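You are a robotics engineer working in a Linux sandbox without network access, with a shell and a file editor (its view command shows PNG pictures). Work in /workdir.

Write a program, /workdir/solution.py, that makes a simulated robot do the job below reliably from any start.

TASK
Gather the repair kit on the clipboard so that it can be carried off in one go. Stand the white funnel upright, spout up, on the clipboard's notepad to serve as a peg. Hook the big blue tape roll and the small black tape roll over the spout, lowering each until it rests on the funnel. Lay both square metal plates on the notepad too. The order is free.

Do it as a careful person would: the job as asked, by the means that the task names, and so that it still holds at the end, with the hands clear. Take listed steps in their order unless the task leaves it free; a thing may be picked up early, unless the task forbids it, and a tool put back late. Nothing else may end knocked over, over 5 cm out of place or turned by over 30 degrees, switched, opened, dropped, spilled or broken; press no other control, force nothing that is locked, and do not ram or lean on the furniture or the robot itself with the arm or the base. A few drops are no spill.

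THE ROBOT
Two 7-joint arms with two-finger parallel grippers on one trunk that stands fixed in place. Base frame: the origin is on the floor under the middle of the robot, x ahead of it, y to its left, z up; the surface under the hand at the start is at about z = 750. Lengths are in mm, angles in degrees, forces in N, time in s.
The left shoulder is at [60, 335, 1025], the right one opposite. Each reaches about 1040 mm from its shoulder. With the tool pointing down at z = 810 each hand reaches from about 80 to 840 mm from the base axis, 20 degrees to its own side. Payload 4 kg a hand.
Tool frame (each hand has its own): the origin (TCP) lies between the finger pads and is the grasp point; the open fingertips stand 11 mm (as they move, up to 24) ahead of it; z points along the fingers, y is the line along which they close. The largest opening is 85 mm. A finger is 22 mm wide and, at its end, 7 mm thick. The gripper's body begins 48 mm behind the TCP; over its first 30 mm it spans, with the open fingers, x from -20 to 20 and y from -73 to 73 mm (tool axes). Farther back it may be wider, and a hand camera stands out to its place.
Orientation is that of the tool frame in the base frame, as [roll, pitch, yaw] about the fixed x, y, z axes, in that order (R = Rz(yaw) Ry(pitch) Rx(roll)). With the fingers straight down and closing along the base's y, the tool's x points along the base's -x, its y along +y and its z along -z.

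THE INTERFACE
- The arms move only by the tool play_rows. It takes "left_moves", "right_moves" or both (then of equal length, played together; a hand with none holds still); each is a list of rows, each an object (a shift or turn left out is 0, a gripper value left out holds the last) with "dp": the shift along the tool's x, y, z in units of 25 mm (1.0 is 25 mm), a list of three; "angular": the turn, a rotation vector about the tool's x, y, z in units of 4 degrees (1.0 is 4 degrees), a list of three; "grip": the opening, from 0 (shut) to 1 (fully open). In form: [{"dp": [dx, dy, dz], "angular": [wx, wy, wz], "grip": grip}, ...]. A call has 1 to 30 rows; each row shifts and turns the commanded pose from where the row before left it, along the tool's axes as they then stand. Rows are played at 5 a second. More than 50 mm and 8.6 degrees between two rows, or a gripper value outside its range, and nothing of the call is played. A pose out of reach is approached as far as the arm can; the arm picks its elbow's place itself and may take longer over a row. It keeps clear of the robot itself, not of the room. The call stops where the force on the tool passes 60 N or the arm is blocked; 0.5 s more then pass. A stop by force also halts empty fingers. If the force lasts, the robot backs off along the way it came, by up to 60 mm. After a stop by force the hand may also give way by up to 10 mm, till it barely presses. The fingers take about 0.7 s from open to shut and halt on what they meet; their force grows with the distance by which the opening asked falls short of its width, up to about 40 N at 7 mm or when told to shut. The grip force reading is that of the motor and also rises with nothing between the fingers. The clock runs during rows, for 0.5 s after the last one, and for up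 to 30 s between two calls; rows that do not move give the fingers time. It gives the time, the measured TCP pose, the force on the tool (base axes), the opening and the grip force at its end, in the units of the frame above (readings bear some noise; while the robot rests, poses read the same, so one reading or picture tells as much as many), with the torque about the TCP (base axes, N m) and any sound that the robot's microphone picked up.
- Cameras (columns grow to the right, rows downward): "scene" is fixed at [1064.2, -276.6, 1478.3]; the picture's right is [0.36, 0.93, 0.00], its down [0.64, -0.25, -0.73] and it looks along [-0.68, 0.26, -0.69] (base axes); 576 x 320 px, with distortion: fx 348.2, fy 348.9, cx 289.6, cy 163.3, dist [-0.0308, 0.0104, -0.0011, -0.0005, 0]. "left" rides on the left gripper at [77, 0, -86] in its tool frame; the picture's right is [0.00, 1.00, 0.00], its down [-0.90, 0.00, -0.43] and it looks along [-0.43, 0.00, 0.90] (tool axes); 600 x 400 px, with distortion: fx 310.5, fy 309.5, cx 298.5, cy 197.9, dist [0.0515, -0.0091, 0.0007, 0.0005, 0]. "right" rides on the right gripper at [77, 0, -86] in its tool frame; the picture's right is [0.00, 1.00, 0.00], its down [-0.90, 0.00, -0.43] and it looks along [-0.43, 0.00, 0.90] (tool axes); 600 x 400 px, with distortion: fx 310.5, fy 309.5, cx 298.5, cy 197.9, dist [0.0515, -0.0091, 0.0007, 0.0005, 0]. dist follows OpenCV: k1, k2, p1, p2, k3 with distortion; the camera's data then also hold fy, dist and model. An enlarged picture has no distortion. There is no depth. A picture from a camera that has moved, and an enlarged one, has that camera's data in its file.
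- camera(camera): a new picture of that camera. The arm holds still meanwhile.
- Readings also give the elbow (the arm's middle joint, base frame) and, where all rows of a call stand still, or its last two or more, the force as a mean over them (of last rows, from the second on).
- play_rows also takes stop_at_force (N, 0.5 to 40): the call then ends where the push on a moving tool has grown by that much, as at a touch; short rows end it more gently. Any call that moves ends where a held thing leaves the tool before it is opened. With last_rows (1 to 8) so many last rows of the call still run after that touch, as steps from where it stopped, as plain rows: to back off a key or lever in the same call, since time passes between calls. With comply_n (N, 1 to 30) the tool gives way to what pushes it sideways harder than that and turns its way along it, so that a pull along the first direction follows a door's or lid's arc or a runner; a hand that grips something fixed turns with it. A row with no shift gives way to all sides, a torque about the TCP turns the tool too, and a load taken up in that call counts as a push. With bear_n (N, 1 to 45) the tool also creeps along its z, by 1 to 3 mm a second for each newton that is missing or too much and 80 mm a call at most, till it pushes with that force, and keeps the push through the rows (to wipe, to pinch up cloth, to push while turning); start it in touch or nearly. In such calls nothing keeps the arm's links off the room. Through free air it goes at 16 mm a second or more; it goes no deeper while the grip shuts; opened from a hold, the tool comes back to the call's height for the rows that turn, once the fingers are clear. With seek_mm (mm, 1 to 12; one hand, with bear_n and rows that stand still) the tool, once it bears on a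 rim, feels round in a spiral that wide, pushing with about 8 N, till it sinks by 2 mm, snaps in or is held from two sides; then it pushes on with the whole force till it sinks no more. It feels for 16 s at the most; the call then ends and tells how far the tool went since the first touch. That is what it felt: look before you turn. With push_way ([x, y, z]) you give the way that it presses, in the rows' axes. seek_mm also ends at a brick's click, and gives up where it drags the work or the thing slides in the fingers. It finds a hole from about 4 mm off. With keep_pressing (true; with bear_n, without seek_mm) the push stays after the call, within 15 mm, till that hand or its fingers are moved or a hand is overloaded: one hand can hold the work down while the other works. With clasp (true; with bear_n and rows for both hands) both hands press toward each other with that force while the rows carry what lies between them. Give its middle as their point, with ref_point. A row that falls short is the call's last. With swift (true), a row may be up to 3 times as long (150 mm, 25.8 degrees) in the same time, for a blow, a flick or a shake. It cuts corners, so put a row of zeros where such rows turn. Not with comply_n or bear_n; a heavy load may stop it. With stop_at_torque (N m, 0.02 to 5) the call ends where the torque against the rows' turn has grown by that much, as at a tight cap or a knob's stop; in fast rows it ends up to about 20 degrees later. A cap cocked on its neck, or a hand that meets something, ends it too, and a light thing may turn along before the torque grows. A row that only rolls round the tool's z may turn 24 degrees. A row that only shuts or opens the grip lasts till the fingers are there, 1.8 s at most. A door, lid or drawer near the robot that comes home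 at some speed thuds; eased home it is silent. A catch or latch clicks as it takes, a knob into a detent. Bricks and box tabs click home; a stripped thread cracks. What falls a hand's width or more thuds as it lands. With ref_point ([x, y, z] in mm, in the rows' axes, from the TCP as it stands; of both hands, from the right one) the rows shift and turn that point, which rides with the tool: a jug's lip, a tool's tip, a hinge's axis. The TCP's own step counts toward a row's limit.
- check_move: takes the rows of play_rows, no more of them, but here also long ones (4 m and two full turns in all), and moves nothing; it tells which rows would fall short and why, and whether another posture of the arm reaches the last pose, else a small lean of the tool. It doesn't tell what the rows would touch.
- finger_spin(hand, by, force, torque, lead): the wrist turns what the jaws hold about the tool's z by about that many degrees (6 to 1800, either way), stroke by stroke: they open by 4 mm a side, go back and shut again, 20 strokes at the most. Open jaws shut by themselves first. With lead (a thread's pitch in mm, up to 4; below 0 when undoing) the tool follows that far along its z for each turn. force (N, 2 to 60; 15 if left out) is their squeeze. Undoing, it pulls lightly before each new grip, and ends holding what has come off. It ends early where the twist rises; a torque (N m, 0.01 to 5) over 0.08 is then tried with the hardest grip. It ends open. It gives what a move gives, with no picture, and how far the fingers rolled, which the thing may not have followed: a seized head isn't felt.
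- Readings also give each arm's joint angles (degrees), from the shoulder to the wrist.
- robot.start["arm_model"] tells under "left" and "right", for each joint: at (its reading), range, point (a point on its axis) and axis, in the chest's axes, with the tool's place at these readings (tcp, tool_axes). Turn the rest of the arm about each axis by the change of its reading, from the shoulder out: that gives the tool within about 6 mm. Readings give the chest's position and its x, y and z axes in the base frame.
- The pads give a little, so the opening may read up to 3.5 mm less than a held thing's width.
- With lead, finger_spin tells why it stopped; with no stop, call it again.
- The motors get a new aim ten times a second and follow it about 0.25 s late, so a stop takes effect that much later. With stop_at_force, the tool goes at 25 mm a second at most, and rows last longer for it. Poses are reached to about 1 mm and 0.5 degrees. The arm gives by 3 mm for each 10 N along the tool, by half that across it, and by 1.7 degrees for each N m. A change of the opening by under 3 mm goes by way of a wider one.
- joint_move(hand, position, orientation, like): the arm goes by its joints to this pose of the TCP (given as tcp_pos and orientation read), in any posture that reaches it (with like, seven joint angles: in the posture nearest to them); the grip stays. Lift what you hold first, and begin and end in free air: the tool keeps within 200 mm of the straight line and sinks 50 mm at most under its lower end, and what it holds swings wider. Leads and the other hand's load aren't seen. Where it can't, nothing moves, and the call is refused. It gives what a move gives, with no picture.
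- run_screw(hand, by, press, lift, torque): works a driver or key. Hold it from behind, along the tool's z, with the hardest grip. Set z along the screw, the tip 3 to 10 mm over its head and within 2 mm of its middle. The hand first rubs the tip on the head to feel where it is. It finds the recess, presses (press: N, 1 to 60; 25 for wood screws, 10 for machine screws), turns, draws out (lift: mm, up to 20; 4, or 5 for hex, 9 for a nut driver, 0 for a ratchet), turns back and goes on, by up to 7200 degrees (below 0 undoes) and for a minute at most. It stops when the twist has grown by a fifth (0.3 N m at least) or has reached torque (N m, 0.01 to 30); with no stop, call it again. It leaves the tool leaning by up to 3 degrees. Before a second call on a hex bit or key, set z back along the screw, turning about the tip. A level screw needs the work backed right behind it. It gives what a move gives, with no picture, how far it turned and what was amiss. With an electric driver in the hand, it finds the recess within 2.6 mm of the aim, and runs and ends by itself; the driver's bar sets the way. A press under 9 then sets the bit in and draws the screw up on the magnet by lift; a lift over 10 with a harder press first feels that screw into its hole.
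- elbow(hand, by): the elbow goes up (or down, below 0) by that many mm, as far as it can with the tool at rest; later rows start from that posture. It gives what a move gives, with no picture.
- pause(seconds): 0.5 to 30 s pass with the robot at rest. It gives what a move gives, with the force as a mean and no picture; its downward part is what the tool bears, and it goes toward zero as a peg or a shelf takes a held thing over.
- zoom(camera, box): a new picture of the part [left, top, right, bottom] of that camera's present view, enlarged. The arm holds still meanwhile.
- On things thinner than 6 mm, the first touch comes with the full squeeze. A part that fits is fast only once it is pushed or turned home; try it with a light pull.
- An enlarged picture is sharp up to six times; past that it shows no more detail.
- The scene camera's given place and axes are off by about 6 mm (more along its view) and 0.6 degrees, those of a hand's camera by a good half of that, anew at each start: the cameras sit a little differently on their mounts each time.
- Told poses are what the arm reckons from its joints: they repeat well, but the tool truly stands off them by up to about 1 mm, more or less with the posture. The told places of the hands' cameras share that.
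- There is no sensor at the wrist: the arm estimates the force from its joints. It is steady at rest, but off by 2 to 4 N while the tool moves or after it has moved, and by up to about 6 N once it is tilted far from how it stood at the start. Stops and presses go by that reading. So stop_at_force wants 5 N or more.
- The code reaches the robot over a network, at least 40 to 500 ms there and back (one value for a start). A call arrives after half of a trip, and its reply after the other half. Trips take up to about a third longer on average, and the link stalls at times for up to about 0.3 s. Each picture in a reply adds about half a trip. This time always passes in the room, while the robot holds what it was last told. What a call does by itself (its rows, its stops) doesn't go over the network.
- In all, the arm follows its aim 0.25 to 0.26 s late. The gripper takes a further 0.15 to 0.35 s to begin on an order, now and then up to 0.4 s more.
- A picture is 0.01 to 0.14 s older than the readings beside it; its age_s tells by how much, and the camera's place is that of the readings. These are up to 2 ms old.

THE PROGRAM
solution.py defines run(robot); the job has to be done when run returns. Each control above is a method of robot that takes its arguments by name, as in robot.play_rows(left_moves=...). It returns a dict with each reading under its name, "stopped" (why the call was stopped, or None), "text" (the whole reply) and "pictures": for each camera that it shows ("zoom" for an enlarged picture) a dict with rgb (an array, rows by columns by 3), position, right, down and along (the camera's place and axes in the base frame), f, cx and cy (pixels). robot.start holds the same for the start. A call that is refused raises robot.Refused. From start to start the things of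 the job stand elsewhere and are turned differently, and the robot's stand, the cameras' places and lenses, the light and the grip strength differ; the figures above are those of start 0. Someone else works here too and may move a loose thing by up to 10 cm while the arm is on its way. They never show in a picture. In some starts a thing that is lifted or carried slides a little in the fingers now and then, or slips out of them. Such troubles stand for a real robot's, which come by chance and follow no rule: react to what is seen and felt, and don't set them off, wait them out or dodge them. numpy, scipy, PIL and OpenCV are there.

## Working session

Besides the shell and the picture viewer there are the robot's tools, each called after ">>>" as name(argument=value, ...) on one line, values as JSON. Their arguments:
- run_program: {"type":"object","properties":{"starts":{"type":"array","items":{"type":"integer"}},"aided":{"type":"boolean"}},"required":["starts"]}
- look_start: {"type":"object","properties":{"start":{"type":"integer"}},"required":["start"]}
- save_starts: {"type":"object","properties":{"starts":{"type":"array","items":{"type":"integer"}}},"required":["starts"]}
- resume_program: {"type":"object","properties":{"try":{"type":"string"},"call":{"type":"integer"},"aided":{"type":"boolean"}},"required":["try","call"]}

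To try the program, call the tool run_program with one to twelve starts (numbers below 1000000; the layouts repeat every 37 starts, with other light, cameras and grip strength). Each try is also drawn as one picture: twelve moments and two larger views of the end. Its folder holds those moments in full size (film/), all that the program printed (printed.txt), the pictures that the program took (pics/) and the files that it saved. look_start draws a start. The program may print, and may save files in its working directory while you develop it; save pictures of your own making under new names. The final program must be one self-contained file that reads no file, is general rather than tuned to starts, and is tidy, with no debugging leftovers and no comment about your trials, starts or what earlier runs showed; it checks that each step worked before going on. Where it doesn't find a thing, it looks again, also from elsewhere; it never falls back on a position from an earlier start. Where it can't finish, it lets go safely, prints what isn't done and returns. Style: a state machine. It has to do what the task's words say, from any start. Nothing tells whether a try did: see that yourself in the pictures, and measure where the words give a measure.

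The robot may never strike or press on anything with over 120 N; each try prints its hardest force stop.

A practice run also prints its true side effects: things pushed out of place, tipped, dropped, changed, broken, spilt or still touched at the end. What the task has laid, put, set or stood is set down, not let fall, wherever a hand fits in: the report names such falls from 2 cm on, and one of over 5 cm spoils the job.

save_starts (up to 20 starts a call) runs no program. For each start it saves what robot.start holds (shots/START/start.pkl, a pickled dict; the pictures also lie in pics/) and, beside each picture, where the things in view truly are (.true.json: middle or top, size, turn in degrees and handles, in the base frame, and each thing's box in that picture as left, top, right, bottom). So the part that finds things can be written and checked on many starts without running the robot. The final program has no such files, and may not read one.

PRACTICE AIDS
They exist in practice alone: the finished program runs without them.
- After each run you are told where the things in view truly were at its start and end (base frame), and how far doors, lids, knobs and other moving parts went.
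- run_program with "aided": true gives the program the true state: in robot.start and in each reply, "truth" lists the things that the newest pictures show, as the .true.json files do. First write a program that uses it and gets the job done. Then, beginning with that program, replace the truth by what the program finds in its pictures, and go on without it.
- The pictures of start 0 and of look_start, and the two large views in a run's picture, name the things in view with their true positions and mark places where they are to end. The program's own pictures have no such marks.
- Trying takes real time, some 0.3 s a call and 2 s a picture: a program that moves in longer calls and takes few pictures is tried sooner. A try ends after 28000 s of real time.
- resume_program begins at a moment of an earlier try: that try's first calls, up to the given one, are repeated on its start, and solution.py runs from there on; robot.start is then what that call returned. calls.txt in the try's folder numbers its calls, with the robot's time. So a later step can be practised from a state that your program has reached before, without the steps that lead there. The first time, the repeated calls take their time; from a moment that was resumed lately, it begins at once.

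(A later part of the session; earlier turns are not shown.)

>>> run_program(starts=[38,41,45,50,53,55,65,68], aided=true)

```text
start 38: the program ran to its end; ended at 499 s after 246 calls; force stops 0; side effects: none; picture: runs/016_start38/film.png
truly, at the start (base frame, mm): funnel middle [691.0, -136.0, 812.0], turned -123.0 degrees; notepad middle [438.0, -260.0, 760.0], turned 94.0 degrees; masking tape middle [427.0, 10.0, 762.0], turned 150.0 degrees; insulating tape middle [623.0, 81.0, 759.0], turned -109.0 degrees; adapter plate middle [345.0, 150.0, 757.0], turned 98.0 degrees; adapter plate middle [440.0, 270.0, 757.0], turned -88.0 degrees; clipboard middle [447.0, -275.0, 756.0], turned 92.0 degrees; clipboard clip middle [451.0, -394.0, 769.0], turned to -0.4 degrees (shut 0.0, open 45.0); spray bottle trigger middle [787.0, 250.0, 975.0], turned to -0.0 degrees (shut 0.0, open 20.0); lid middle [830.0, 150.0, 958.0], turned 90.0 degrees; spray bottle middle [750.0, 250.0, 885.0], turned -180.0 degrees; hex key middle [690.0, 70.0, 752.0], turned 100.0 degrees; lid middle [850.0, 50.0, 958.0], turned 90.0 degrees
truly, at the end (base frame, mm): funnel middle [435.0, -304.0, 828.0], turned -130.0 degrees; notepad middle [438.0, -260.0, 760.0], turned 94.0 degrees; masking tape middle [440.0, -295.0, 812.0], turned 158.0 degrees; insulating tape middle [441.0, -296.0, 837.0], turned -104.0 degrees; adapter plate middle [483.0, -163.0, 773.0], turned 93.0 degrees; adapter plate middle [384.0, -171.0, 773.0], turned -86.0 degrees; grey data lead middle [521.0, -755.0, 752.0]; clipboard clip middle [451.0, -394.0, 769.0], turned to -0.4 degrees (shut 0.0, open 45.0)
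truly, parts that move: clipboard clip turns from 0 (shut) to 45 (open) degrees: -0.4 at the start, -0.6 to -0.4 on the way, -0.4 at the end; spray bottle trigger turns from 0 (shut) to 20 (open) degrees: -0 at the start, -0 to -0 on the way, -0 at the end; dial turns from 0 (shut) to 355 (open) degrees: 0 at the start, 0 to 0 on the way, 0 at the end
approach: the plate is not where it was expected
carry: sim drop of plate
carry: sim drop of plate
The repair kit is gathered on the clipboard.

start 41: the program ran to its end; ended at 508 s after 239 calls; force stops 0; side effects: funnel was dropped, not set down; picture: runs/016_start41/film.png
truly, at the start (base frame, mm): funnel middle [694.0, -69.0, 812.0], turned -12.0 degrees; notepad middle [438.0, -260.0, 760.0], turned 94.0 degrees; masking tape middle [557.0, 117.0, 762.0], turned 159.0 degrees; insulating tape middle [570.0, 0.0, 759.0], turned 90.0 degrees; adapter plate middle [360.0, 92.0, 757.0], turned 134.0 degrees; adapter plate middle [469.0, 197.0, 757.0], turned -162.0 degrees; clipboard middle [447.0, -275.0, 756.0], turned 92.0 degrees; clipboard clip middle [451.0, -394.0, 769.0], turned to -0.4 degrees (shut 0.0, open 45.0); black air line middle [405.0, 305.0, 753.0]; spray bottle trigger middle [787.0, 250.0, 975.0], turned to -0.0 degrees (shut 0.0, open 20.0); spray bottle middle [750.0, 250.0, 885.0], turned -180.0 degrees; lid middle [830.0, 150.0, 958.0], turned 90.0 degrees; lid middle [780.0, -280.0, 829.0], turned 90.0 degrees; hex key middle [690.0, 70.0, 752.0], turned 100.0 degrees
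truly, at the end (base frame, mm): funnel middle [484.0, -267.0, 828.0], turned -20.0 degrees; notepad middle [438.0, -260.0, 760.0], turned 94.0 degrees; masking tape middle [475.0, -263.0, 811.0], turned 160.0 degrees; insulating tape middle [475.0, -263.0, 837.0], turned 90.0 degrees; adapter plate middle [385.0, -171.0, 773.0], turned -176.0 degrees; adapter plate middle [484.0, -164.0, 773.0], turned -176.0 degrees; grey data lead middle [521.0, -755.0, 752.0]; clipboard clip middle [451.0, -394.0, 769.0], turned to -0.4 degrees (shut 0.0, open 45.0); black air line middle [405.0, 305.0, 753.0]
truly, parts that move: clipboard clip turns from 0 (shut) to 45 (open) degrees: -0.4 at the start, -0.6 to -0.4 on the way, -0.4 at the end; spray bottle trigger turns from 0 (shut) to 20 (open) degrees: -0 at the start, -0 to -0 on the way, -0 at the end; dial turns from 0 (shut) to 355 (open) degrees: 0 at the start, 0 to 0 on the way, 0 at the end
carry: sim drop of plate
carry: sim drop of funnel
carry: sim drop of blue tape roll
The repair kit is gathered on the clipboard.

start 45: the program ran to its end; ended at 588 s after 298 calls; force stops 0; side effects: none; picture: runs/016_start45/film.png
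truly, at the start (base frame, mm): funnel middle [650.0, -337.0, 812.0], turned -84.0 degrees; notepad middle [438.0, -260.0, 760.0], turned 94.0 degrees; masking tape middle [363.0, 20.0, 762.0], turned 179.0 degrees; insulating tape middle [761.0, -14.0, 759.0], turned 95.0 degrees; adapter plate middle [383.0, 151.0, 757.0], turned 92.0 degrees; adapter plate middle [590.0, 292.0, 758.0], turned 16.0 degrees; clipboard clip middle [451.0, -394.0, 769.0], turned to -0.4 degrees (shut 0.0, open 45.0); black air line middle [405.0, 302.0, 753.0]; clipboard middle [447.0, -275.0, 756.0], turned 92.0 degrees; spray bottle trigger middle [787.0, 250.0, 975.0], turned to -0.0 degrees (shut 0.0, open 20.0); spray bottle middle [750.0, 250.0, 885.0], turned -180.0 degrees; hex key middle [690.0, 70.0, 752.0], turned 100.0 degrees; lid middle [830.0, 150.0, 958.0], turned 90.0 degrees; lid middle [850.0, 50.0, 958.0], turned 90.0 degrees; chocolate mix bottle middle [830.0, 150.0, 856.0], turned 90.0 degrees; lid middle [780.0, -280.0, 829.0], turned 90.0 degrees
truly, at the end (base frame, mm): funnel middle [449.0, -316.0, 828.0], turned -87.0 degrees; notepad middle [438.0, -260.0, 760.0], turned 94.0 degrees; masking tape middle [448.0, -304.0, 812.0], turned 171.0 degrees; insulating tape middle [448.0, -305.0, 837.0], turned 109.0 degrees; adapter plate middle [480.0, -166.0, 773.0], turned 4.0 degrees; adapter plate middle [384.0, -170.0, 773.0], turned 4.0 degrees; grey data lead middle [521.0, -755.0, 752.0]; clipboard clip middle [451.0, -394.0, 769.0], turned to -0.4 degrees (shut 0.0, open 45.0); black air line middle [405.0, 302.0, 753.0]
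truly, parts that move: clipboard clip turns from 0 (shut) to 45 (open) degrees: -0.4 at the start, -0.4 to -0.4 on the way, -0.4 at the end; spray bottle trigger turns from 0 (shut) to 20 (open) degrees: -0 at the start, -0 to -0 on the way, -0 at the end; dial turns from 0 (shut) to 355 (open) degrees: 0 at the start, 0 to 0 on the way, 0 at the end; kitchen scale tare button slides from 0 (shut) to 2 (open) mm: -0 at the start, -0 to -0 on the way, -0 at the end
carry: sim drop of plate
carry: stopped in row 8 (right hand): the held thing left the tool; the commanded pose is now the measured one
carry: sim drop of blue tape roll
carry: sim drop of black tape roll
The repair kit is gathered on the clipboard.

start 50: the program ran to its end; ended at 451 s after 222 calls; force stops 0; side effects: insulating tape was dropped, not set down; blue tape was dropped, not set down; picture: runs/016_start50/film.png
truly, at the start (base frame, mm): funnel middle [650.0, -211.0, 812.0], turned -84.0 degrees; notepad middle [438.0, -260.0, 760.0], turned 94.0 degrees; masking tape middle [430.0, -20.0, 762.0], turned 90.0 degrees; insulating tape middle [710.0, -53.0, 759.0], turned -102.0 degrees; adapter plate middle [528.0, 131.0, 757.0], turned -150.0 degrees; adapter plate middle [492.0, 256.0, 757.0], turned 50.0 degrees; clipboard middle [447.0, -275.0, 756.0], turned 92.0 degrees; clipboard clip middle [451.0, -394.0, 769.0], turned to -0.4 degrees (shut 0.0, open 45.0); black air line middle [405.0, 302.0, 753.0]; spray bottle trigger middle [787.0, 250.0, 975.0], turned to -0.0 degrees (shut 0.0, open 20.0); lid middle [780.0, -280.0, 829.0], turned 90.0 degrees; lid middle [830.0, 150.0, 958.0], turned 90.0 degrees; spray bottle middle [750.0, 250.0, 885.0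], turned -180.0 degrees; sprinkle jar middle [780.0, -280.0, 791.0], turned 90.0 degrees
truly, at the end (base frame, mm): funnel middle [437.0, -309.0, 828.0], turned -92.0 degrees; notepad middle [438.0, -260.0, 760.0], turned 94.0 degrees; masking tape middle [435.0, -298.0, 812.0], turned 83.0 degrees; insulating tape middle [438.0, -301.0, 837.0], turned -101.0 degrees; adapter plate middle [482.0, -166.0, 773.0], turned -176.0 degrees; adapter plate middle [384.0, -174.0, 773.0], turned 94.0 degrees; grey data lead middle [521.0, -755.0, 752.0]; clipboard clip middle [451.0, -394.0, 769.0], turned to -0.4 degrees (shut 0.0, open 45.0); black air line middle [405.0, 302.0, 753.0]
truly, parts that move: clipboard clip turns from 0 (shut) to 45 (open) degrees: -0.4 at the start, -0.6 to -0.4 on the way, -0.4 at the end; spray bottle trigger turns from 0 (shut) to 20 (open) degrees: -0 at the start, -0 to -0 on the way, -0 at the end; dial turns from 0 (shut) to 355 (open) degrees: 0 at the start, 0 to 0 on the way, 0 at the end; kitchen scale tare button slides from 0 (shut) to 2 (open) mm: -0 at the start, -0 to -0 on the way, -0 at the end
approach: the funnel is not where it was expected
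carry: sim drop of blue tape roll
carry: sim drop of black tape roll
carry: sim drop of black tape roll
The repair kit is gathered on the clipboard.

start 53: the program ran to its end; ended at 477 s after 242 calls; force stops 0; side effects: none; picture: runs/016_start53/film.png
truly, at the start (base frame, mm): funnel middle [701.0, -299.0, 812.0], turned -177.0 degrees; notepad middle [488.0, -310.0, 760.0], turned 94.0 degrees; masking tape middle [460.0, -7.0, 762.0], turned 86.0 degrees; insulating tape middle [753.0, -71.0, 759.0], turned 8.0 degrees; adapter plate middle [606.0, 89.0, 757.0], turned 71.0 degrees; adapter plate middle [486.0, 206.0, 757.0], turned 50.0 degrees; clipboard clip middle [501.0, -444.0, 769.0], turned to -0.4 degrees (shut 0.0, open 45.0); clipboard middle [497.0, -325.0, 756.0], turned 92.0 degrees; black air line middle [455.0, 252.0, 753.0]; lid middle [830.0, -330.0, 829.0], turned 90.0 degrees; spray bottle middle [800.0, 200.0, 885.0], turned -180.0 degrees; hex key middle [740.0, 20.0, 752.0], turned 100.0 degrees; sprinkle jar middle [830.0, -330.0, 791.0], turned 90.0 degrees; grey data lead middle [571.0, -805.0, 752.0]
truly, at the end (base frame, mm): funnel middle [523.0, -334.0, 828.0], turned 177.0 degrees; notepad middle [488.0, -310.0, 760.0], turned 94.0 degrees; masking tape middle [534.0, -335.0, 811.0], turned 88.0 degrees; insulating tape middle [533.0, -335.0, 837.0], turned 7.0 degrees; adapter plate middle [534.0, -215.0, 773.0], turned 4.0 degrees; adapter plate middle [430.0, -221.0, 773.0], turned 3.0 degrees; clipboard clip middle [501.0, -444.0, 769.0], turned to -0.4 degrees (shut 0.0, open 45.0); grey data lead middle [571.0, -805.0, 752.0]
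truly, parts that move: clipboard clip turns from 0 (shut) to 45 (open) degrees: -0.4 at the start, -0.6 to -0.4 on the way, -0.4 at the end; dial turns from 0 (shut) to 355 (open) degrees: 0 at the start, 0 to 0 on the way, 0 at the end; kitchen scale tare button slides from 0 (shut) to 2 (open) mm: -0 at the start, -0 to -0 on the way, -0 at the end
carry: sim drop of plate
carry: sim drop of plate
carry: sim drop of funnel
The repair kit is gathered on the clipboard.

start 55: the program ran to its end; ended at 565 s after 276 calls; force stops 0; side effects: none; picture: runs/016_start55/film.png
truly, at the start (base frame, mm): funnel middle [690.0, -99.0, 812.0], turned -102.0 degrees; notepad middle [438.0, -210.0, 760.0], turned 94.0 degrees; masking tape middle [410.0, 31.0, 762.0], turned -97.0 degrees; insulating tape middle [639.0, 222.0, 759.0], turned 26.0 degrees; adapter plate middle [362.0, 164.0, 757.0], turned 171.0 degrees; adapter plate middle [517.0, 208.0, 757.0], turned 174.0 degrees; clipboard middle [447.0, -225.0, 756.0], turned 92.0 degrees; clipboard clip middle [451.0, -345.0, 769.0], turned to -0.4 degrees (shut 0.0, open 45.0); black air line middle [405.0, 351.0, 753.0]; spray bottle trigger middle [787.0, 300.0, 975.0], turned to -0.0 degrees (shut 0.0, open 20.0); lid middle [780.0, -230.0, 829.0], turned 90.0 degrees; lid middle [830.0, 200.0, 958.0], turned 90.0 degrees; spray bottle middle [750.0, 300.0, 885.0], turned 180.0 degrees; hex key middle [690.0, 120.0, 752.0], turned 100.0 degrees
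truly, at the end (base frame, mm): funnel middle [436.0, -259.0, 828.0], turned -108.0 degrees; notepad middle [438.0, -210.0, 760.0], turned 93.0 degrees; masking tape middle [440.0, -249.0, 812.0], turned -100.0 degrees; insulating tape middle [439.0, -250.0, 837.0], turned 35.0 degrees; adapter plate middle [384.0, -121.0, 773.0], turned -176.0 degrees; adapter plate middle [484.0, -115.0, 773.0], turned -176.0 degrees; grey data lead middle [521.0, -705.0, 752.0]; black air line middle [405.0, 351.0, 753.0]; clipboard clip middle [451.0, -345.0, 769.0], turned to -0.4 degrees (shut 0.0, open 45.0)
truly, parts that move: clipboard clip turns from 0 (shut) to 45 (open) degrees: -0.4 at the start, -0.5 to -0.4 on the way, -0.4 at the end; spray bottle trigger turns from 0 (shut) to 20 (open) degrees: -0 at the start, -0 to -0 on the way, -0 at the end; dial turns from 0 (shut) to 355 (open) degrees: 0 at the start, 0 to 0 on the way, 0 at the end
carry: sim drop of plate
carry: stopped in row 7 (right hand): the held thing left the tool; the commanded pose is now the measured one
carry: sim drop of black tape roll
carry: sim drop of black tape roll
The repair kit is gathered on the clipboard.

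start 65: the program ran to its end; ended at 569 s after 297 calls; force stops 0; side effects: none; picture: runs/016_start65/film.png
truly, at the start (base frame, mm): funnel middle [770.0, -167.0, 812.0], turned -93.0 degrees; notepad middle [488.0, -260.0, 760.0], turned 94.0 degrees; masking tape middle [596.0, 97.0, 762.0], turned 33.0 degrees; insulating tape middle [714.0, -47.0, 759.0], turned 3.0 degrees; adapter plate middle [438.0, 127.0, 757.0], turned -61.0 degrees; adapter plate middle [517.0, 118.0, 776.0], turned -74.0 degrees; clipboard middle [497.0, -275.0, 756.0], turned 92.0 degrees; clipboard clip middle [501.0, -394.0, 769.0], turned to -0.4 degrees (shut 0.0, open 45.0); black air line middle [455.0, 302.0, 753.0]
truly, at the end (base frame, mm): funnel middle [474.0, -304.0, 828.0], turned -100.0 degrees; notepad middle [488.0, -260.0, 760.0], turned 94.0 degrees; masking tape middle [476.0, -295.0, 813.0], turned 35.0 degrees; insulating tape middle [475.0, -294.0, 837.0], turned -9.0 degrees; adapter plate middle [534.0, -165.0, 773.0], turned 3.0 degrees; adapter plate middle [433.0, -173.0, 773.0], turned -87.0 degrees; grey data lead middle [571.0, -755.0, 752.0]; clipboard clip middle [501.0, -394.0, 769.0], turned to -0.4 degrees (shut 0.0, open 45.0); black air line middle [455.0, 302.0, 753.0]
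truly, parts that move: clipboard clip turns from 0 (shut) to 45 (open) degrees: -0.4 at the start, -0.6 to -0.4 on the way, -0.4 at the end; dial turns from 0 (shut) to 355 (open) degrees: 0 at the start, 0 to 0 on the way, 0 at the end
carry: sim drop of plate
carry: sim drop of funnel
carry: sim drop of black tape roll
carry: sim drop of black tape roll
The repair kit is gathered on the clipboard.

start 68: the program ran to its end; ended at 383 s after 164 calls; force stops 0; side effects: none; picture: runs/016_start68/film.png
truly, at the start (base frame, mm): funnel middle [685.0, -119.0, 812.0], turned -119.0 degrees; notepad middle [438.0, -260.0, 760.0], turned 94.0 degrees; masking tape middle [512.0, -19.0, 762.0], turned -76.0 degrees; insulating tape middle [605.0, 156.0, 759.0], turned -174.0 degrees; adapter plate middle [456.0, 142.0, 757.0], turned -102.0 degrees; adapter plate middle [331.0, 165.0, 760.0], turned -94.0 degrees; spray bottle trigger middle [787.0, 250.0, 975.0], turned to -0.0 degrees (shut 0.0, open 20.0); clipboard middle [447.0, -275.0, 756.0], turned 92.0 degrees; black air line middle [405.0, 301.0, 753.0]; spray bottle middle [750.0, 250.0, 885.0], turned -180.0 degrees; clipboard clip middle [451.0, -394.0, 769.0], turned to -0.4 degrees (shut 0.0, open 45.0); lid middle [830.0, 150.0, 958.0], turned 90.0 degrees; hex key middle [690.0, 70.0, 752.0], turned 100.0 degrees; lid middle [780.0, -280.0, 829.0], turned 90.0 degrees; chocolate mix bottle middle [830.0, 150.0, 856.0], turned 90.0 degrees; lid middle [850.0, 50.0, 958.0], turned 90.0 degrees
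truly, at the end (base frame, mm): funnel middle [473.0, -285.0, 828.0], turned -110.0 degrees; notepad middle [438.0, -260.0, 760.0], turned 94.0 degrees; masking tape middle [475.0, -276.0, 812.0], turned -74.0 degrees; insulating tape middle [476.0, -276.0, 837.0], turned -174.0 degrees; adapter plate middle [482.0, -166.0, 773.0], turned -88.0 degrees; adapter plate middle [383.0, -173.0, 773.0], turned -87.0 degrees; grey data lead middle [521.0, -755.0, 752.0]; clipboard clip middle [451.0, -394.0, 769.0], turned to -0.4 degrees (shut 0.0, open 45.0); black air line middle [405.0, 301.0, 753.0]
truly, parts that move: spray bottle trigger turns from 0 (shut) to 20 (open) degrees: -0 at the start, -0 to -0 on the way, -0 at the end; clipboard clip turns from 0 (shut) to 45 (open) degrees: -0.4 at the start, -0.6 to -0.4 on the way, -0.4 at the end; dial turns from 0 (shut) to 355 (open) degrees: 0 at the start, 0 to 0 on the way, 0 at the end
carry: sim drop of funnel
The repair kit is gathered on the clipboard.
```

```bash
cd /workdir && wc -l dev/p*.py && cat dev/mk.sh && cat dev/p1_geom.py dev/p2*.py
```

```text
  146 dev/p1_geom.py
   30 dev/p2_hand.py
   85 dev/p3_view.py
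  397 dev/p4_shapes.py
   54 dev/p5_map.py
  186 dev/p6_bench.py
  135 dev/p7_arm.py
  380 dev/p8_job.py
   11 dev/pics.py
 1424 total
cd /workdir
if [ "$1" = final ]; then cat dev/p[1-9]*.py | grep -v '#DEV' > solution.py; else cat dev/p[1-9]*.py dev/rec.py > solution.py; fi
python3 -c "import solution"
"""Gather the repair kit on the clipboard's notepad.

The hand cameras are calibrated on the table's texture, the things are found by
fitting their outlines to the pictures, and a state machine moves them one at a
time, looking before every grasp and after every release.
Lengths are in mm, angles in degrees, and places in the robot's base frame.
"""
import enum
import functools
import itertools

import cv2
import numpy as np
from scipy import ndimage
from scipy.spatial.transform import Rotation

HANDS = ("left", "right")
SIDE = {"left": 1, "right": -1}
UP = np.array([0.0, 0.0, 1.0])
FINGERS_DOWN = np.diag([-1.0, 1.0, -1.0])
NOMINAL_TABLE = 750.0
FULL_GAP = 85.0
TALLEST = 290.0
TOUCH = 7.0
MOST_ROWS = 30
STILL = {}
AWKWARD, IMPOSSIBLE = 8.0, 1000.0


# ------------------------------------------------------------------ geometry

def first(items):
    return items[0]


def turn(axis, degrees):
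    return Rotation.from_euler(axis, degrees, degrees=True).as_matrix()


def from_rotvec(degrees):
    return cv2.Rodrigues(np.radians(np.asarray(degrees, float)))[0]


def to_rotvec(matrix):
    return Rotation.from_matrix(matrix).as_rotvec(degrees=True)


def norm(vectors):
    return np.linalg.norm(vectors, axis=-1)


def unit(vectors):
    return vectors / np.maximum(norm(vectors), 1e-9)[..., None]


def wrap(degrees):
    return (degrees + 180.0) % 360.0 - 180.0


def heading(vector):
    return np.degrees(np.arctan2(vector[1], vector[0]))


def angle_between(a, b):
    return np.degrees(np.arccos(np.clip(unit(a) @ unit(b), -1.0, 1.0)))


def shortest_turn(a, b):
    return from_rotvec(unit(np.cross(a, b)) * angle_between(a, b))


def circle(radius, z, count):
    angles = np.arange(count) * 2 * np.pi / count
    return np.column_stack([radius * np.cos(angles), radius * np.sin(angles), np.full(count, float(z))])


def patch(reach, step):
    """Points in a level square about the origin."""
    steps = np.arange(-reach, reach + step / 2, step)
    return np.array(list(itertools.product(steps, steps, [0.0])))


class Pose:
    """A rigid placement: position `p` and rotation `R`."""

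    def __init__(self, p, R=None):
        self.p = np.array(p, float)
        self.R = np.eye(3) if R is None else R

    def __matmul__(self, other):
        return Pose(self.apply(other.p), self.R @ other.R)

    def apply(self, points):
        return np.asarray(points, float) @ self.R.T + self.p

    def inverse(self):
        return Pose(-self.p @ self.R, self.R.T)

    def shifted(self, shift):
        return Pose(self.p + shift, self.R)

    def raised(self, height):
        return self.shifted(UP * height)

    def nudged(self, change):
        """Shifted by the first three numbers and turned about its own origin by the last three."""
        return Pose(self.p + change[:3], from_rotvec(change[3:]) @ self.R)

    def change_from(self, other):
        return np.concatenate([self.p - other.p, to_rotvec(self.R @ other.R.T)])

    def levelled(self):
        return Pose(self.p, shortest_turn(self.axis, UP) @ self.R)

    @property
    def axis(self):
        return self.R[:, 2]

    @property
    def tilt(self):
        return angle_between(self.axis, UP)


def tool_rotation(yaw, lean=0.0):
    """Fingers down, turned by `yaw`, then leant about the line along which they close."""
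    return turn("z", yaw) @ FINGERS_DOWN @ turn("y", lean)


def split(pose):
    """A tool pose's yaw, and its lean from straight down as a rotation vector in the tool's axes."""
    x, z = pose.R[:, 0], pose.axis
    yaw = heading(x[2] / (z[2] - 1) * z - x)
    down = -pose.R[2]
    return yaw, unit(np.array([down[1], -down[0], 0.0])) * angle_between(z, -UP)


def line(start, goal, step, spin=None, turn_step=7.5):
    """Tool poses along a straight way; the yaw changes by `spin`, or the short way round."""
    (yaw, lean), (last_yaw, last_lean) = split(start), split(goal)
    spin = wrap(last_yaw - yaw) if spin is None else spin
    count = int(max(norm(goal.p - start.p) / step, (abs(spin) + norm(last_lean - lean)) / turn_step)) + 1
    return [Pose(start.p + t * (goal.p - start.p),
                 tool_rotation(yaw + t * spin) @ from_rotvec(lean + t * (last_lean - lean)))
            for t in np.arange(1, count + 1) / count]


# ---------------------------------------------------------- the hand's shape

def tip_length(gap):
    """How far the fingertips stand ahead of the TCP at an opening."""
    return float(np.interp(gap, [0, 18, 42, 64, 80, 85], [24.2, 24.0, 22.3, 18.3, 13.2, 11.2]))


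def hand_parts(gap):
    """The hand in the tool frame, as (range of x, convex outline in y and z) for each part."""
    h, t = gap / 2, tip_length(gap)
    finger = np.array([(h, t), (h + 7, t), (h + 11, t - 6), (h + 14, t - 30), (h + 14, t - 45), (h, t - 45)])
    linkage = np.array([(h, t - 40), (h + 14, t - 38), (h + 31, t - 44), (68, -86), (min(h, 20), -86), (min(h, 20), -54)])
    parts = [(xs, outline * [s, 1]) for s in (1, -1) for xs, outline in (((-11, 11), finger), ((-20, 20), linkage))]
    blocks = [((-20, 20), 30, -48, -90), ((-53, 38), 38, -86, -150), ((38, 92), 16, -82, -125),
              ((30, 76), 46, -134, -168), ((-40, 40), 40, -150, -350)]
    return parts + [(xs, np.array([(-y, near), (y, near), (y, far), (-y, far)])) for xs, y, near, far in blocks]


@functools.lru_cache(maxsize=None)
def hand_points(gap):
    """Points on the hand's surface in the tool frame, densest on the fingers."""
    points = []
    for (low, high), outline in hand_parts(gap):
        step = 6 if outline[0, 1] > 0 else 16
        for a, b in zip(outline, np.roll(outline, -1, 0)):
            along = np.linspace(a, b, int(norm(b - a) / step) + 1, endpoint=False)
            points += [(x, *yz) for x in np.linspace(low, high, int((high - low) / step) + 2) for yz in along]
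    return np.array(points)
```

```bash
cd /workdir && cat dev/p3_view.py dev/p4_shapes.py
```

```text
# ------------------------------------------------------------------- cameras

def sample(image, pixels, outside=0):
    """Interpolates an image at an array of (column, row) places."""
    flat = pixels.reshape(len(pixels), -1, 2).astype(np.float32)
    values = cv2.remap(image, flat, None, cv2.INTER_LINEAR, borderValue=(outside,) * 4)
    return values.reshape(pixels.shape[:-1] + image.shape[2:])


def blur(image, sigma):
    return cv2.GaussianBlur(image, (0, 0), sigma)


def disc(radius):
    return cv2.getStructuringElement(cv2.MORPH_ELLIPSE, (2 * int(radius) + 1,) * 2)


class Grid:
    """A level raster: rows run along x and columns along y."""

    def __init__(self, low, high, cell):
        self.low, self.cell = np.array(low, float), cell
        axes = [np.arange(a, b + cell / 2, cell) for a, b in zip(low, high)]
        self.xy = np.stack(np.meshgrid(*axes, indexing="ij"), -1).astype(np.float32)
        self.shape = self.xy.shape[:2]

    def pixels(self, points):
        return (np.asarray(points)[..., 1::-1] - self.low[::-1]) / self.cell


BENCH = Grid((160, -640), (960, 480), 2.0)


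class Camera:
    """What is learnt about one hand camera: its place on the tool and its colour cast."""

    def __init__(self, picture, tool):
        axes = np.column_stack([picture[name] for name in ("right", "down", "along")])
        self.told_mount = tool.inverse() @ Pose(picture["position"], Rotation.from_matrix(axes).as_matrix())
        self.mount = self.told_mount
        self.table_colour = np.full(3, 128.0, np.float32)


class View:
    """A hand camera's undistorted picture, with its colours scaled so that the table reads (1, 1, 1)."""

    def __init__(self, picture, camera, tool, gap):
        self.camera, self.tool, self.gap = camera, tool, gap
        self.focal = picture["f"]
        self.lens = np.array([[self.focal, 0, picture["cx"]],
                              [0, picture.get("fy", self.focal), picture["cy"]], [0, 0, 1]])
        raw = blur(np.asarray(picture["rgb"], np.float32), 0.5) / camera.table_colour
        self.source = cv2.initUndistortRectifyMap(self.lens, np.array(picture.get("dist", np.zeros(5)), float),
                                                  None, self.lens, raw.shape[1::-1], cv2.CV_32FC2)[0]
        self.rgb = sample(raw, self.source)
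        self.place_camera()

    def place_camera(self):
        """Takes over the camera's present mount and masks out the fingers."""
        self.pose = self.tool @ self.camera.mount
        hidden = sample(np.zeros(self.rgb.shape[:2], np.uint8), self.source, outside=1)
        for xs, outline in hand_parts(self.gap)[:4]:
            corners = self.tool.apply([(x, y, z) for x in xs for y, z in outline])
            cv2.fillConvexPoly(hidden, cv2.convexHull(self.project(corners).astype(np.int32)), 1)
        self.open = 1.0 - cv2.dilate(hidden, disc(3), borderValue=1).astype(np.float32)

    def project(self, points):
        local = (points - self.pose.p) @ (self.pose.R @ self.lens.T)
        return local[..., :2] / np.maximum(local[..., 2:], 1.0)

    def shows(self, pixels):
        return sample(self.open, pixels) > 0.99

    def plan(self, grid, z):
        """The picture laid flat on the level z, and the mask of what it shows."""
        origin = np.append(grid.low, z) - self.pose.p
        to_picture = self.lens @ self.pose.R.T @ np.column_stack([(0, grid.cell, 0), (grid.cell, 0, 0), origin])
        rgb, shown = (cv2.warpPerspective(image, to_picture, grid.shape[::-1],
                                          flags=cv2.INTER_LINEAR | cv2.WARP_INVERSE_MAP)
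                      for image in (self.rgb, self.open))
        steep = cv2.circle(np.zeros(grid.shape, np.uint8), grid.pixels(self.pose.p).astype(int).tolist(),
                           int(1.6 * abs(origin[2]) / grid.cell), 1, -1)
        return rgb, (shown > 0.99) & (steep > 0)


# -------------------------------------------------------------------- shapes

# What falls from the inside of an edge to its outside, as weights of red, green and blue.
BRIGHTNESS = np.full(3, 1 / 3)
BLUENESS = np.array([-0.7, 0.0, 0.7])


def edge(points, outward, along, falls=None):
    """Rows that describe points of an outline; without `falls`, any step in brightness counts."""
    contrast = np.append(BRIGHTNESS, 1.0) if falls is None else np.append(falls, 0.0)
    columns = [np.broadcast_to(part, (len(points), np.shape(part)[-1])) for part in (outward, along, contrast)]
    return np.hstack([points] + columns)


def level_edge(points, outward, falls=None):
    return edge(points, outward, np.cross(UP, outward), falls)


class Fingers:
    """The open fingers' pads as their own camera sees them."""

    PAD_END = 10.5

    def __init__(self, gap):
        self.half = gap / 2

    def edges(self, _eye):
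        x, y, z = np.eye(3)
        parts = []
        for side in (1, -1):
            near, far = (np.array([w, side * self.half, self.PAD_END]) for w in (11.0, -11.0))
            parts += [edge(np.linspace(near + 2 * side * y, near + 5 * side * y, 4), z, y, -BRIGHTNESS),
                      edge(np.linspace(near - 3 * x, far + 3 * x, 10), -side * y, x, -BRIGHTNESS),
                      edge(np.linspace(far - 3 * z, far - 32 * z, 18), -side * y, z, -BRIGHTNESS)]
        return np.vstack(parts)


class Slab:
    """A rectangular slab with rounded corners; its origin is the middle of its top face."""

    def __init__(self, name, length, width, height, corner, bands):
        self.name, self.height, self.corner, self.bands = name, height, corner, bands
        self.half = np.array([length, width]) / 2
        self.radius, self.origin_height = norm(self.half), height
        self.yaws = range(0, 180, 5)
        points, outward = [], []
        for quarter in range(4):
            a, b = np.roll(self.half, quarter) - corner
            normals = np.vstack([np.tile([1.0, 0, 0], (16, 1)), circle(1, 0, 12)[1:3]])
            spine = [(a, y, 0) for y in np.append(np.linspace(-b, b, 16), [b, b])]
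            points.append((spine + corner * normals) @ turn("z", 90 * quarter).T)
            outward.append(normals @ turn("z", 90 * quarter).T)
        self.rim = np.vstack(points)
        self.outline = level_edge(self.rim, np.vstack(outward))

    def distance(self, xy):
        """Distance outward from the outline, seen from above."""
        beyond = np.abs(xy) - self.half + self.corner
        return norm(np.maximum(beyond, 0)) + np.minimum(beyond.max(-1), 0) - self.corner

    def top(self, _xy):
        return 0.0

    def edges(self, _eye):
        return self.outline


class Plate(Slab):
    """A slab with a stud near each corner."""

    STUD_PLACE, STUD_HEIGHT = (30, 25), 6.0

    def from_stud(self, xy):
        return norm(np.abs(xy) - self.STUD_PLACE)

    def top(self, xy):
        return self.STUD_HEIGHT * (self.from_stud(xy) < 6)


class Round:
    """A thing that looks the same however it is turned about its axis."""

    yaws = (0,)

    def __init__(self, name, radius, height, origin_height, bands):
        self.name, self.radius, self.height, self.bands = name, radius, height, bands
        self.origin_height = origin_height
        self.rim = circle(radius, 0, 48)

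    def distance(self, xy):
        return norm(xy) - self.radius


class Roll(Round):
    """A roll of tape on a cardboard core; its origin is the middle of its top face."""

    def __init__(self, name, radius, core, hole, height, colour, bands):
        super().__init__(name, radius, height, height, bands)
        self.core, self.hole, self.colour = core, hole, colour

    def top(self, xy):
        return np.where(norm(xy) > self.hole, 0.0, -self.height)

    def edges(self, eye):
        outward = circle(1, 0, 48)
        side_shows = outward @ eye > self.radius
        skin = outward * self.radius - np.outer(side_shows, UP) * self.height
        return np.vstack([level_edge(outward * self.core, outward, -self.colour),
                          level_edge(skin, outward, self.colour)])


class Funnel(Round):
    """The funnel, spout up; its origin is the middle of its rim."""

    PROFILE_Z, PROFILE_R = (0.0, 5.0, 72.0, 125.0), (57.5, 57.5, 10.0, 6.0)
    HOLE, TAPER = 4.5, 0.1

    def top(self, xy):
        return np.interp(norm(xy), self.PROFILE_R[::-1], self.PROFILE_Z[::-1])

    def seat(self, roll):
        """The height above the rim of the top of a roll that rests on the cone."""
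        return self.top(np.array([roll.hole, 0.0])) + roll.height

    def edges(self, eye):
        outward = circle(1, 0, 64)
        rim = outward * self.radius + np.outer(outward @ eye < self.radius, UP) * self.PROFILE_Z[1]
        hole = level_edge(circle(self.HOLE, self.height, 16), circle(1, 0, 16), -BRIGHTNESS)
        parts = [hole] if angle_between(eye - UP * self.height, UP) < 40 else []
        for k in (1, 2):
            (z0, z1), (r0, r1) = self.PROFILE_Z[k:k + 2], self.PROFILE_R[k:k + 2]
            grazing = r0 + (r1 - r0) / (z1 - z0) * (eye[2] - z0)
            if k == 1:
                parts.append(level_edge(rim, outward)[outward @ eye > grazing])
            if abs(grazing) < norm(eye[:2]):
                for side in (1, -1):
                    way = turn("z", heading(eye) + side * np.degrees(np.arccos(grazing / norm(eye[:2]))))[:, 0]
                    a, b = way * r0 + UP * z0, way * r1 + UP * z1
                    line = np.linspace(a, b, 12)[1:-1]
                    behind = eye + (line - eye) * eye[2] / np.maximum(eye[2] - line[:, 2:], 1.0)
                    parts.append(edge(line[norm(behind[:, :2]) > self.radius], way, unit(b - a)))
        return np.vstack(parts)


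# A band says what is seen between two distances from the outline: (feature, from, to, weight).
NOTEPAD = Slab("notepad", 297, 210, 12, 2, [("pale", -40, -4, 1.0), ("pale", 6, 30, -1.0)])
SMOOTH_FACE = [("edge", -2, 2, 1.0), ("rough", -40, -6, -1.0), ("dark", -40, -6, -1.0), ("blue", -40, -6, -1.0)]
PLATE = Plate("plate", 90, 80, 8, 10, SMOOTH_FACE)
FUNNEL = Funnel("funnel", 57.5, 125, 0, SMOOTH_FACE)
BLUE_ROLL = Roll("blue tape roll", 56, 41.1, 38, 25, BLUENESS,
                 [("blue", -13, -2, 1.0), ("blue", -56, -22, -0.7), ("blue", 10, 16, -0.5)])
BLACK_ROLL = Roll("black tape roll", 31, 20.5, 17.2, 19, -BRIGHTNESS,
                  [("dark", -8, -1, 0.5), ("tan", -15, -10, 0.6), ("tan", -7, 0, -0.6), ("dark", 8, 14, -0.3)])


# ---------------------------------------------------------- fitting outlines

# How far a fit may stray from its guess: shifts along, and turns about, x, y and z.
LOOSE = (20, 20, 10, 8, 8, 20)
SLIDING = (10, 10, 0.1, 0.1, 0.1, 10)


class Sighting:
    """A shape's outline matched to the nearest edges in one view, as residuals in pixels."""

    def __init__(self, view, shape, pose, reach):
        rows = shape.edges(pose.inverse().apply(view.pose.p))
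        points = pose.apply(rows[:, :3])
        pixels = view.project(points)
        along = unit(view.project(points + rows[:, 6:9] @ pose.R.T) - pixels)
        normal = along[:, ::-1] * [1, -1]
        normal *= np.sign(((view.project(points + rows[:, 3:6] @ pose.R.T) - pixels) * normal).sum(1))[:, None]
        per_mm = view.focal / max(np.median((points - view.pose.p) @ view.pose.axis), 30.0)
        span = np.ceil(max(reach * per_mm, 2.5)) + 1
        offsets = np.arange(-span, span + 0.25, 0.5)
        probes = pixels[:, None] + offsets[:, None] * normal[:, None]
        colours = sum(sample(view.rgb, probes + k * along[:, None]) for k in (-1.3, 0, 1.3)) / 3
        offset, found = self.innermost_edge(np.einsum("nsc,nc->ns", colours, rows[:, 9:12]), rows[:, 12] > 0)
        offset -= span
        shown = view.shows(probes[:, [0, -1]]).all(1) | isinstance(shape, Fingers)
        used = found & shown
        slope = np.column_stack([((view.project(points + step) - pixels) * normal).sum(1) for step in np.eye(3)])
        self.view, self.points, self.slope, self.offset = view, points[used], slope[used], offset[used]
        tolerance = max(0.4 * reach * per_mm, 0.7)
        self.weight = 0.5 / (1 + (self.offset / tolerance) ** 2) ** 2
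        self.shown, self.matched = shown, used & (np.abs(offset) < max(1.5 * per_mm, 1.5))

    @staticmethod
    def innermost_edge(profiles, any_sign):
        """Where the first clear step lies on each half-pixel profile, and whether there is one."""
        fall = profiles[:, :-2] - profiles[:, 2:]
        fall = np.where(any_sign[:, None], np.abs(fall), fall)
        before, here, after = fall[:, :-2], fall[:, 1:-1], fall[:, 2:]
        least = np.maximum(np.where(any_sign, 0.35, 0.7) * here.max(1), 0.025)
        peaks = (here >= before) & (here > after) & (here >= least[:, None])
        peak = np.arange(len(peaks)), peaks.argmax(1)
        shift = 0.5 * (after - before)[peak] / np.maximum((2 * here - before - after)[peak], 1e-6)
        return 0.5 * (peak[1] + 2 + shift), peaks.any(1)

    def jacobian(self, pivot):
        """How the outline moves with a shift of the shape, and with a turn of it about the pivot."""
        return np.hstack([self.slope, np.radians(np.cross(self.points - pivot, self.slope))])


def support(shape, pose, views, enough=0.45):
    """The share of the outline in view that lies on edges, less if fewer than `enough` outlines are in view.

    Each side of a slab has to bear its part.
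    """
    sides = 4 if isinstance(shape, Slab) else 1
    matched, shown = np.zeros((2, sides))
    for view in views:
        sighting = Sighting(view, shape, pose, 2.0)
        matched += sighting.matched.reshape(sides, -1).mean(1)
        shown += sighting.shown.reshape(sides, -1).mean(1)
    return float(np.prod((matched + 0.03) / (shown + 0.06)) ** (1 / sides) * min(shown.mean() / enough, 1))


def fit(shape, guess, views, reach=8.0, spread=LOOSE):
    """The pose near a guess at which the shape's outline lies best on the edges in the views."""
    pose, stiffness = guess, 1.0 / np.square(spread)
    for now in np.geomspace(reach, 1.5, 7):
        matrix, pull = np.diag(stiffness), -stiffness * pose.change_from(guess)
        for view in views:
            sighting = Sighting(view, shape, pose, now)
            jacobian = sighting.jacobian(pose.p)
            matrix += jacobian.T * sighting.weight @ jacobian
            pull += jacobian.T * sighting.weight @ sighting.offset
        pose = pose.nudged(np.linalg.solve(matrix, pull))
    return pose


def find_spout(views, places):
    """The one of the places at which the views show the dark hole in the spout's end; None if there is none."""
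    total, count = np.zeros((2, len(places)))
    for view in views:
        hole, rim, beyond = (sample(view.rgb, view.project(places[:, None] + circle(radius, 0, 16))).min(-1)
                             for radius in (2.0, 5.0, 6.7))
        shown = view.shows(view.project(places)) | (len(views) == 1)
        total += shown * np.percentile(np.maximum(rim, beyond) - hole, 10, axis=-1)
        count += shown
    scores = total / np.maximum(count, min(len(views), 3))
    far = norm(places - places[scores.argmax()]) > 5  #DEV
    DEV.append(("spout", round(scores[far].max(), 2), scores.max(), Pose(places[scores.argmax()])))  #DEV
    return places[scores.argmax()] if scores.max() > 0.12 else None


def shift_to_spout(views, funnel):
    """The funnel's pose, shifted to where its spout shows; None if that doesn't."""
    expected = funnel.apply(UP * FUNNEL.height)
    end = find_spout(views, expected + patch(14, 0.5))
    return None if end is None else funnel.shifted(end - expected)


def tilt_to_spout(views, funnel):
    """The funnel's pose, tilted about the middle of its rim to where its spout shows."""
    end = find_spout(views, funnel.p + FUNNEL.height * unit(patch(72, 1.5) + UP * FUNNEL.height))
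    return funnel if end is None else Pose(funnel.p, shortest_turn(funnel.axis, end - funnel.p) @ funnel.R)


def best_fit(shape, guess, views, enough=0.45):
    """The best (support, pose) among fits that keep near a guess and fits that reach farther."""
    poses = [fit(shape, guess, views, reach) for reach in (3.5, 9.0)]
    if shape is FUNNEL and len(views) > 1:
        poses.append(fit(shape, tilt_to_spout(views, poses[-1]), views, 5.0))
    return max(((support(shape, pose, views, enough), pose) for pose in poses), key=first)


def features(views, z):
    """What the views, on average, show at each cell of a level."""
    total, count = {}, np.full(BENCH.shape, 0.05, np.float32)
    for view in views:
        rgb, shown = view.plan(BENCH, z)
        grey = rgb.mean(2)
        warmth = (rgb[..., 0] - rgb[..., 2]) / (rgb[..., 0] + rgb[..., 2] + 0.2)
        dx, dy = (cv2.Sobel(grey, cv2.CV_32F, *order, scale=1 / 8) for order in ((0, 1), (1, 0)))
        steepness = dx * dx + dy * dy
        scale = 1 / (steepness + 0.02 ** 2)
        seen = {"pale": np.clip((grey - 1.1) * 5, 0, 1), "dark": (grey < 0.6) & (warmth > -0.2),
                "black": grey < 0.38, "blue": warmth < -0.2, "tan": warmth > 0.07,
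                "rough": steepness / (steepness + 0.04 ** 2),
                "straight": (dx * dx - dy * dy) * scale, "slanted": 2 * dx * dy * scale}
        for name, values in seen.items():
            total[name] = total.get(name, 0) + values.astype(np.float32) * shown
        count += shown
    return {name: values / count for name, values in total.items()}


def likeness(shape, yaw, maps):
    """How much the surroundings of each cell look like the shape, turned by `yaw`."""
    size = np.ceil((shape.radius + 30) / BENCH.cell) * BENCH.cell
    xy = Grid((-size, -size), (size, size), BENCH.cell).xy @ turn("z", yaw)[:2, :2]
    distance = shape.distance(xy)
    plain = PLATE.from_stud(xy) > 11 if shape is PLATE else True
    dx, dy = np.gradient(distance, BENCH.cell)
    kernels = {}
    for feature, inner, outer, weight in shape.bands:
        band = (distance >= inner) & (distance <= outer) & plain
        terms = {"straight": dx * dx - dy * dy, "slanted": 2 * dx * dy} if feature == "edge" else {feature: 1}
        for name, factor in terms.items():
            kernels[name] = kernels.get(name, 0) + band * factor * weight / band.sum()
    return sum(cv2.filter2D(maps[name], -1, kernel.astype(np.float32), borderType=cv2.BORDER_CONSTANT)
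               for name, kernel in kernels.items())


class Search:
    """Finds shapes anywhere on the bench in a set of views."""

    def __init__(self, views):
        self.views = views
        self.features = functools.lru_cache(maxsize=None)(lambda z: features(views, z))

    def guesses(self, shape, z, count):
        scores = np.array([likeness(shape, yaw, self.features(z)) for yaw in shape.yaws])
        best = scores.max(0)
        for _ in range(count):
            cell = np.unravel_index(best.argmax(), best.shape)
            if best[cell] < 0.2:
                return
            yaw = shape.yaws[scores[(slice(None),) + cell].argmax()]
            yield float(best[cell]), Pose(np.append(BENCH.xy[cell], z), turn("z", yaw))
            best[norm(BENCH.xy - BENCH.xy[cell]) < 30] = 0

    def find(self, shape, levels, count=1, hints=()):
        """Up to `count` poses of the shape, near a hint or with its origin near one of the levels."""
        guesses = sorted((g for z in levels for g in self.guesses(shape, z, count + 2)), key=first)[::-1]
        fits = []
        for score, guess in [(0.6, hint) for hint in hints] + guesses[:3 * count + len(levels)]:
            views = [view for view in self.views if view.shows(view.project(guess.apply(shape.rim))).mean() > 0.2]
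            backing, pose = best_fit(shape, guess, views, enough=1.6)
            DEV.append((shape.name, round(score, 2), round(backing, 2), pose))  #DEV
            expected = any(norm(pose.p - hint.p) < 5 for hint in hints)
            if backing > (0.6 if shape is PLATE and not expected else 0.5) and pose.tilt < 40:
                fits.append((backing + 0.3 * score, pose))
        found = []
        for _, pose in sorted(fits, key=first, reverse=True):
            if all(norm(pose.p - other.p) > 25 for other in found):
                found.append(pose)
        return found[:count]


# --------------------------------------------------------------- calibration

def balance_colours(views):
    """Scales each camera's colours so that the middle of the bench reads as unit grey."""
    middle = Grid((380, -200), (720, 260), 6.0)
    for camera in {view.camera for view in views}:
        own = [view for view in views if view.camera is camera]
        colours = np.vstack([rgb[shown] for rgb, shown in (view.plan(middle, NOMINAL_TABLE) for view in own)])
        tint = np.median(colours / np.maximum(colours.mean(1, keepdims=True), 0.05), 0)
        gain = (tint * np.median(colours.mean(1))).astype(np.float32)
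        camera.table_colour = camera.table_colour * gain
        for view in own:
            view.rgb = view.rgb / gain


def adjust_mounts(views, landmarks, reach):
    """Moves the cameras on their tools until their fingers and the (shape, pose) landmarks fit all views."""
    cameras = list(dict.fromkeys(view.camera for view in views))
    poses = [pose for _, pose in landmarks]
    camera_spread = [4.0] * 3 + [0.4 if landmarks else 0.1] * 3
    stiffness = 1.0 / np.square(camera_spread * len(cameras) + [20, 20, 10, 5, 5, 20] * len(poses))
    for now in np.geomspace(reach, 2.0, 7):
        drift = [camera.mount.change_from(camera.told_mount) for camera in cameras]
        drift += [pose.change_from(guess) for pose, (_, guess) in zip(poses, landmarks)]
        matrix, pull = np.diag(stiffness), -stiffness * np.concatenate(drift)
        for view in views:
            targets = [(len(cameras) + k, shape, poses[k]) for k, (shape, _) in enumerate(landmarks)]
            for block, shape, pose in targets + [(None, Fingers(view.gap), view.tool)]:
                sighting = Sighting(view, shape, pose, now)
                jacobian = np.zeros((len(sighting.offset), len(drift), 6))
                in_tool_axes = sighting.jacobian(view.pose.p) @ np.kron(np.eye(2), view.tool.R)
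                jacobian[:, cameras.index(view.camera)] = -in_tool_axes
                if block is not None:
                    jacobian[:, block] = sighting.jacobian(pose.p)
                jacobian = jacobian.reshape(-1, len(pull))
                matrix += jacobian.T * sighting.weight @ jacobian
                pull += jacobian.T * sighting.weight @ sighting.offset
        changes = np.linalg.solve(matrix, pull).reshape(-1, 6)
        for camera, change in zip(cameras, changes):
            camera.mount = camera.mount.nudged(change)
        poses = [pose.nudged(change) for pose, change in zip(poses, changes[len(cameras):])]
        for view in views:
            view.place_camera()


def calibrate(views):
    """Calibrates the hand cameras, first on their own fingers and then on the things on the bench."""
    balance_colours(views)
    adjust_mounts(views, [], 12.0)
    search = Search(views)
    landmarks = [(shape, fit(shape, guess, views, reach=10.0))
                 for shape, z in ((NOTEPAD, 18), (FUNNEL, 0), (BLUE_ROLL, 18), (BLACK_ROLL, 18))
                 for _, guess in search.guesses(shape, NOMINAL_TABLE + z, 1)]
    adjust_mounts(views, landmarks, 6.0)
```

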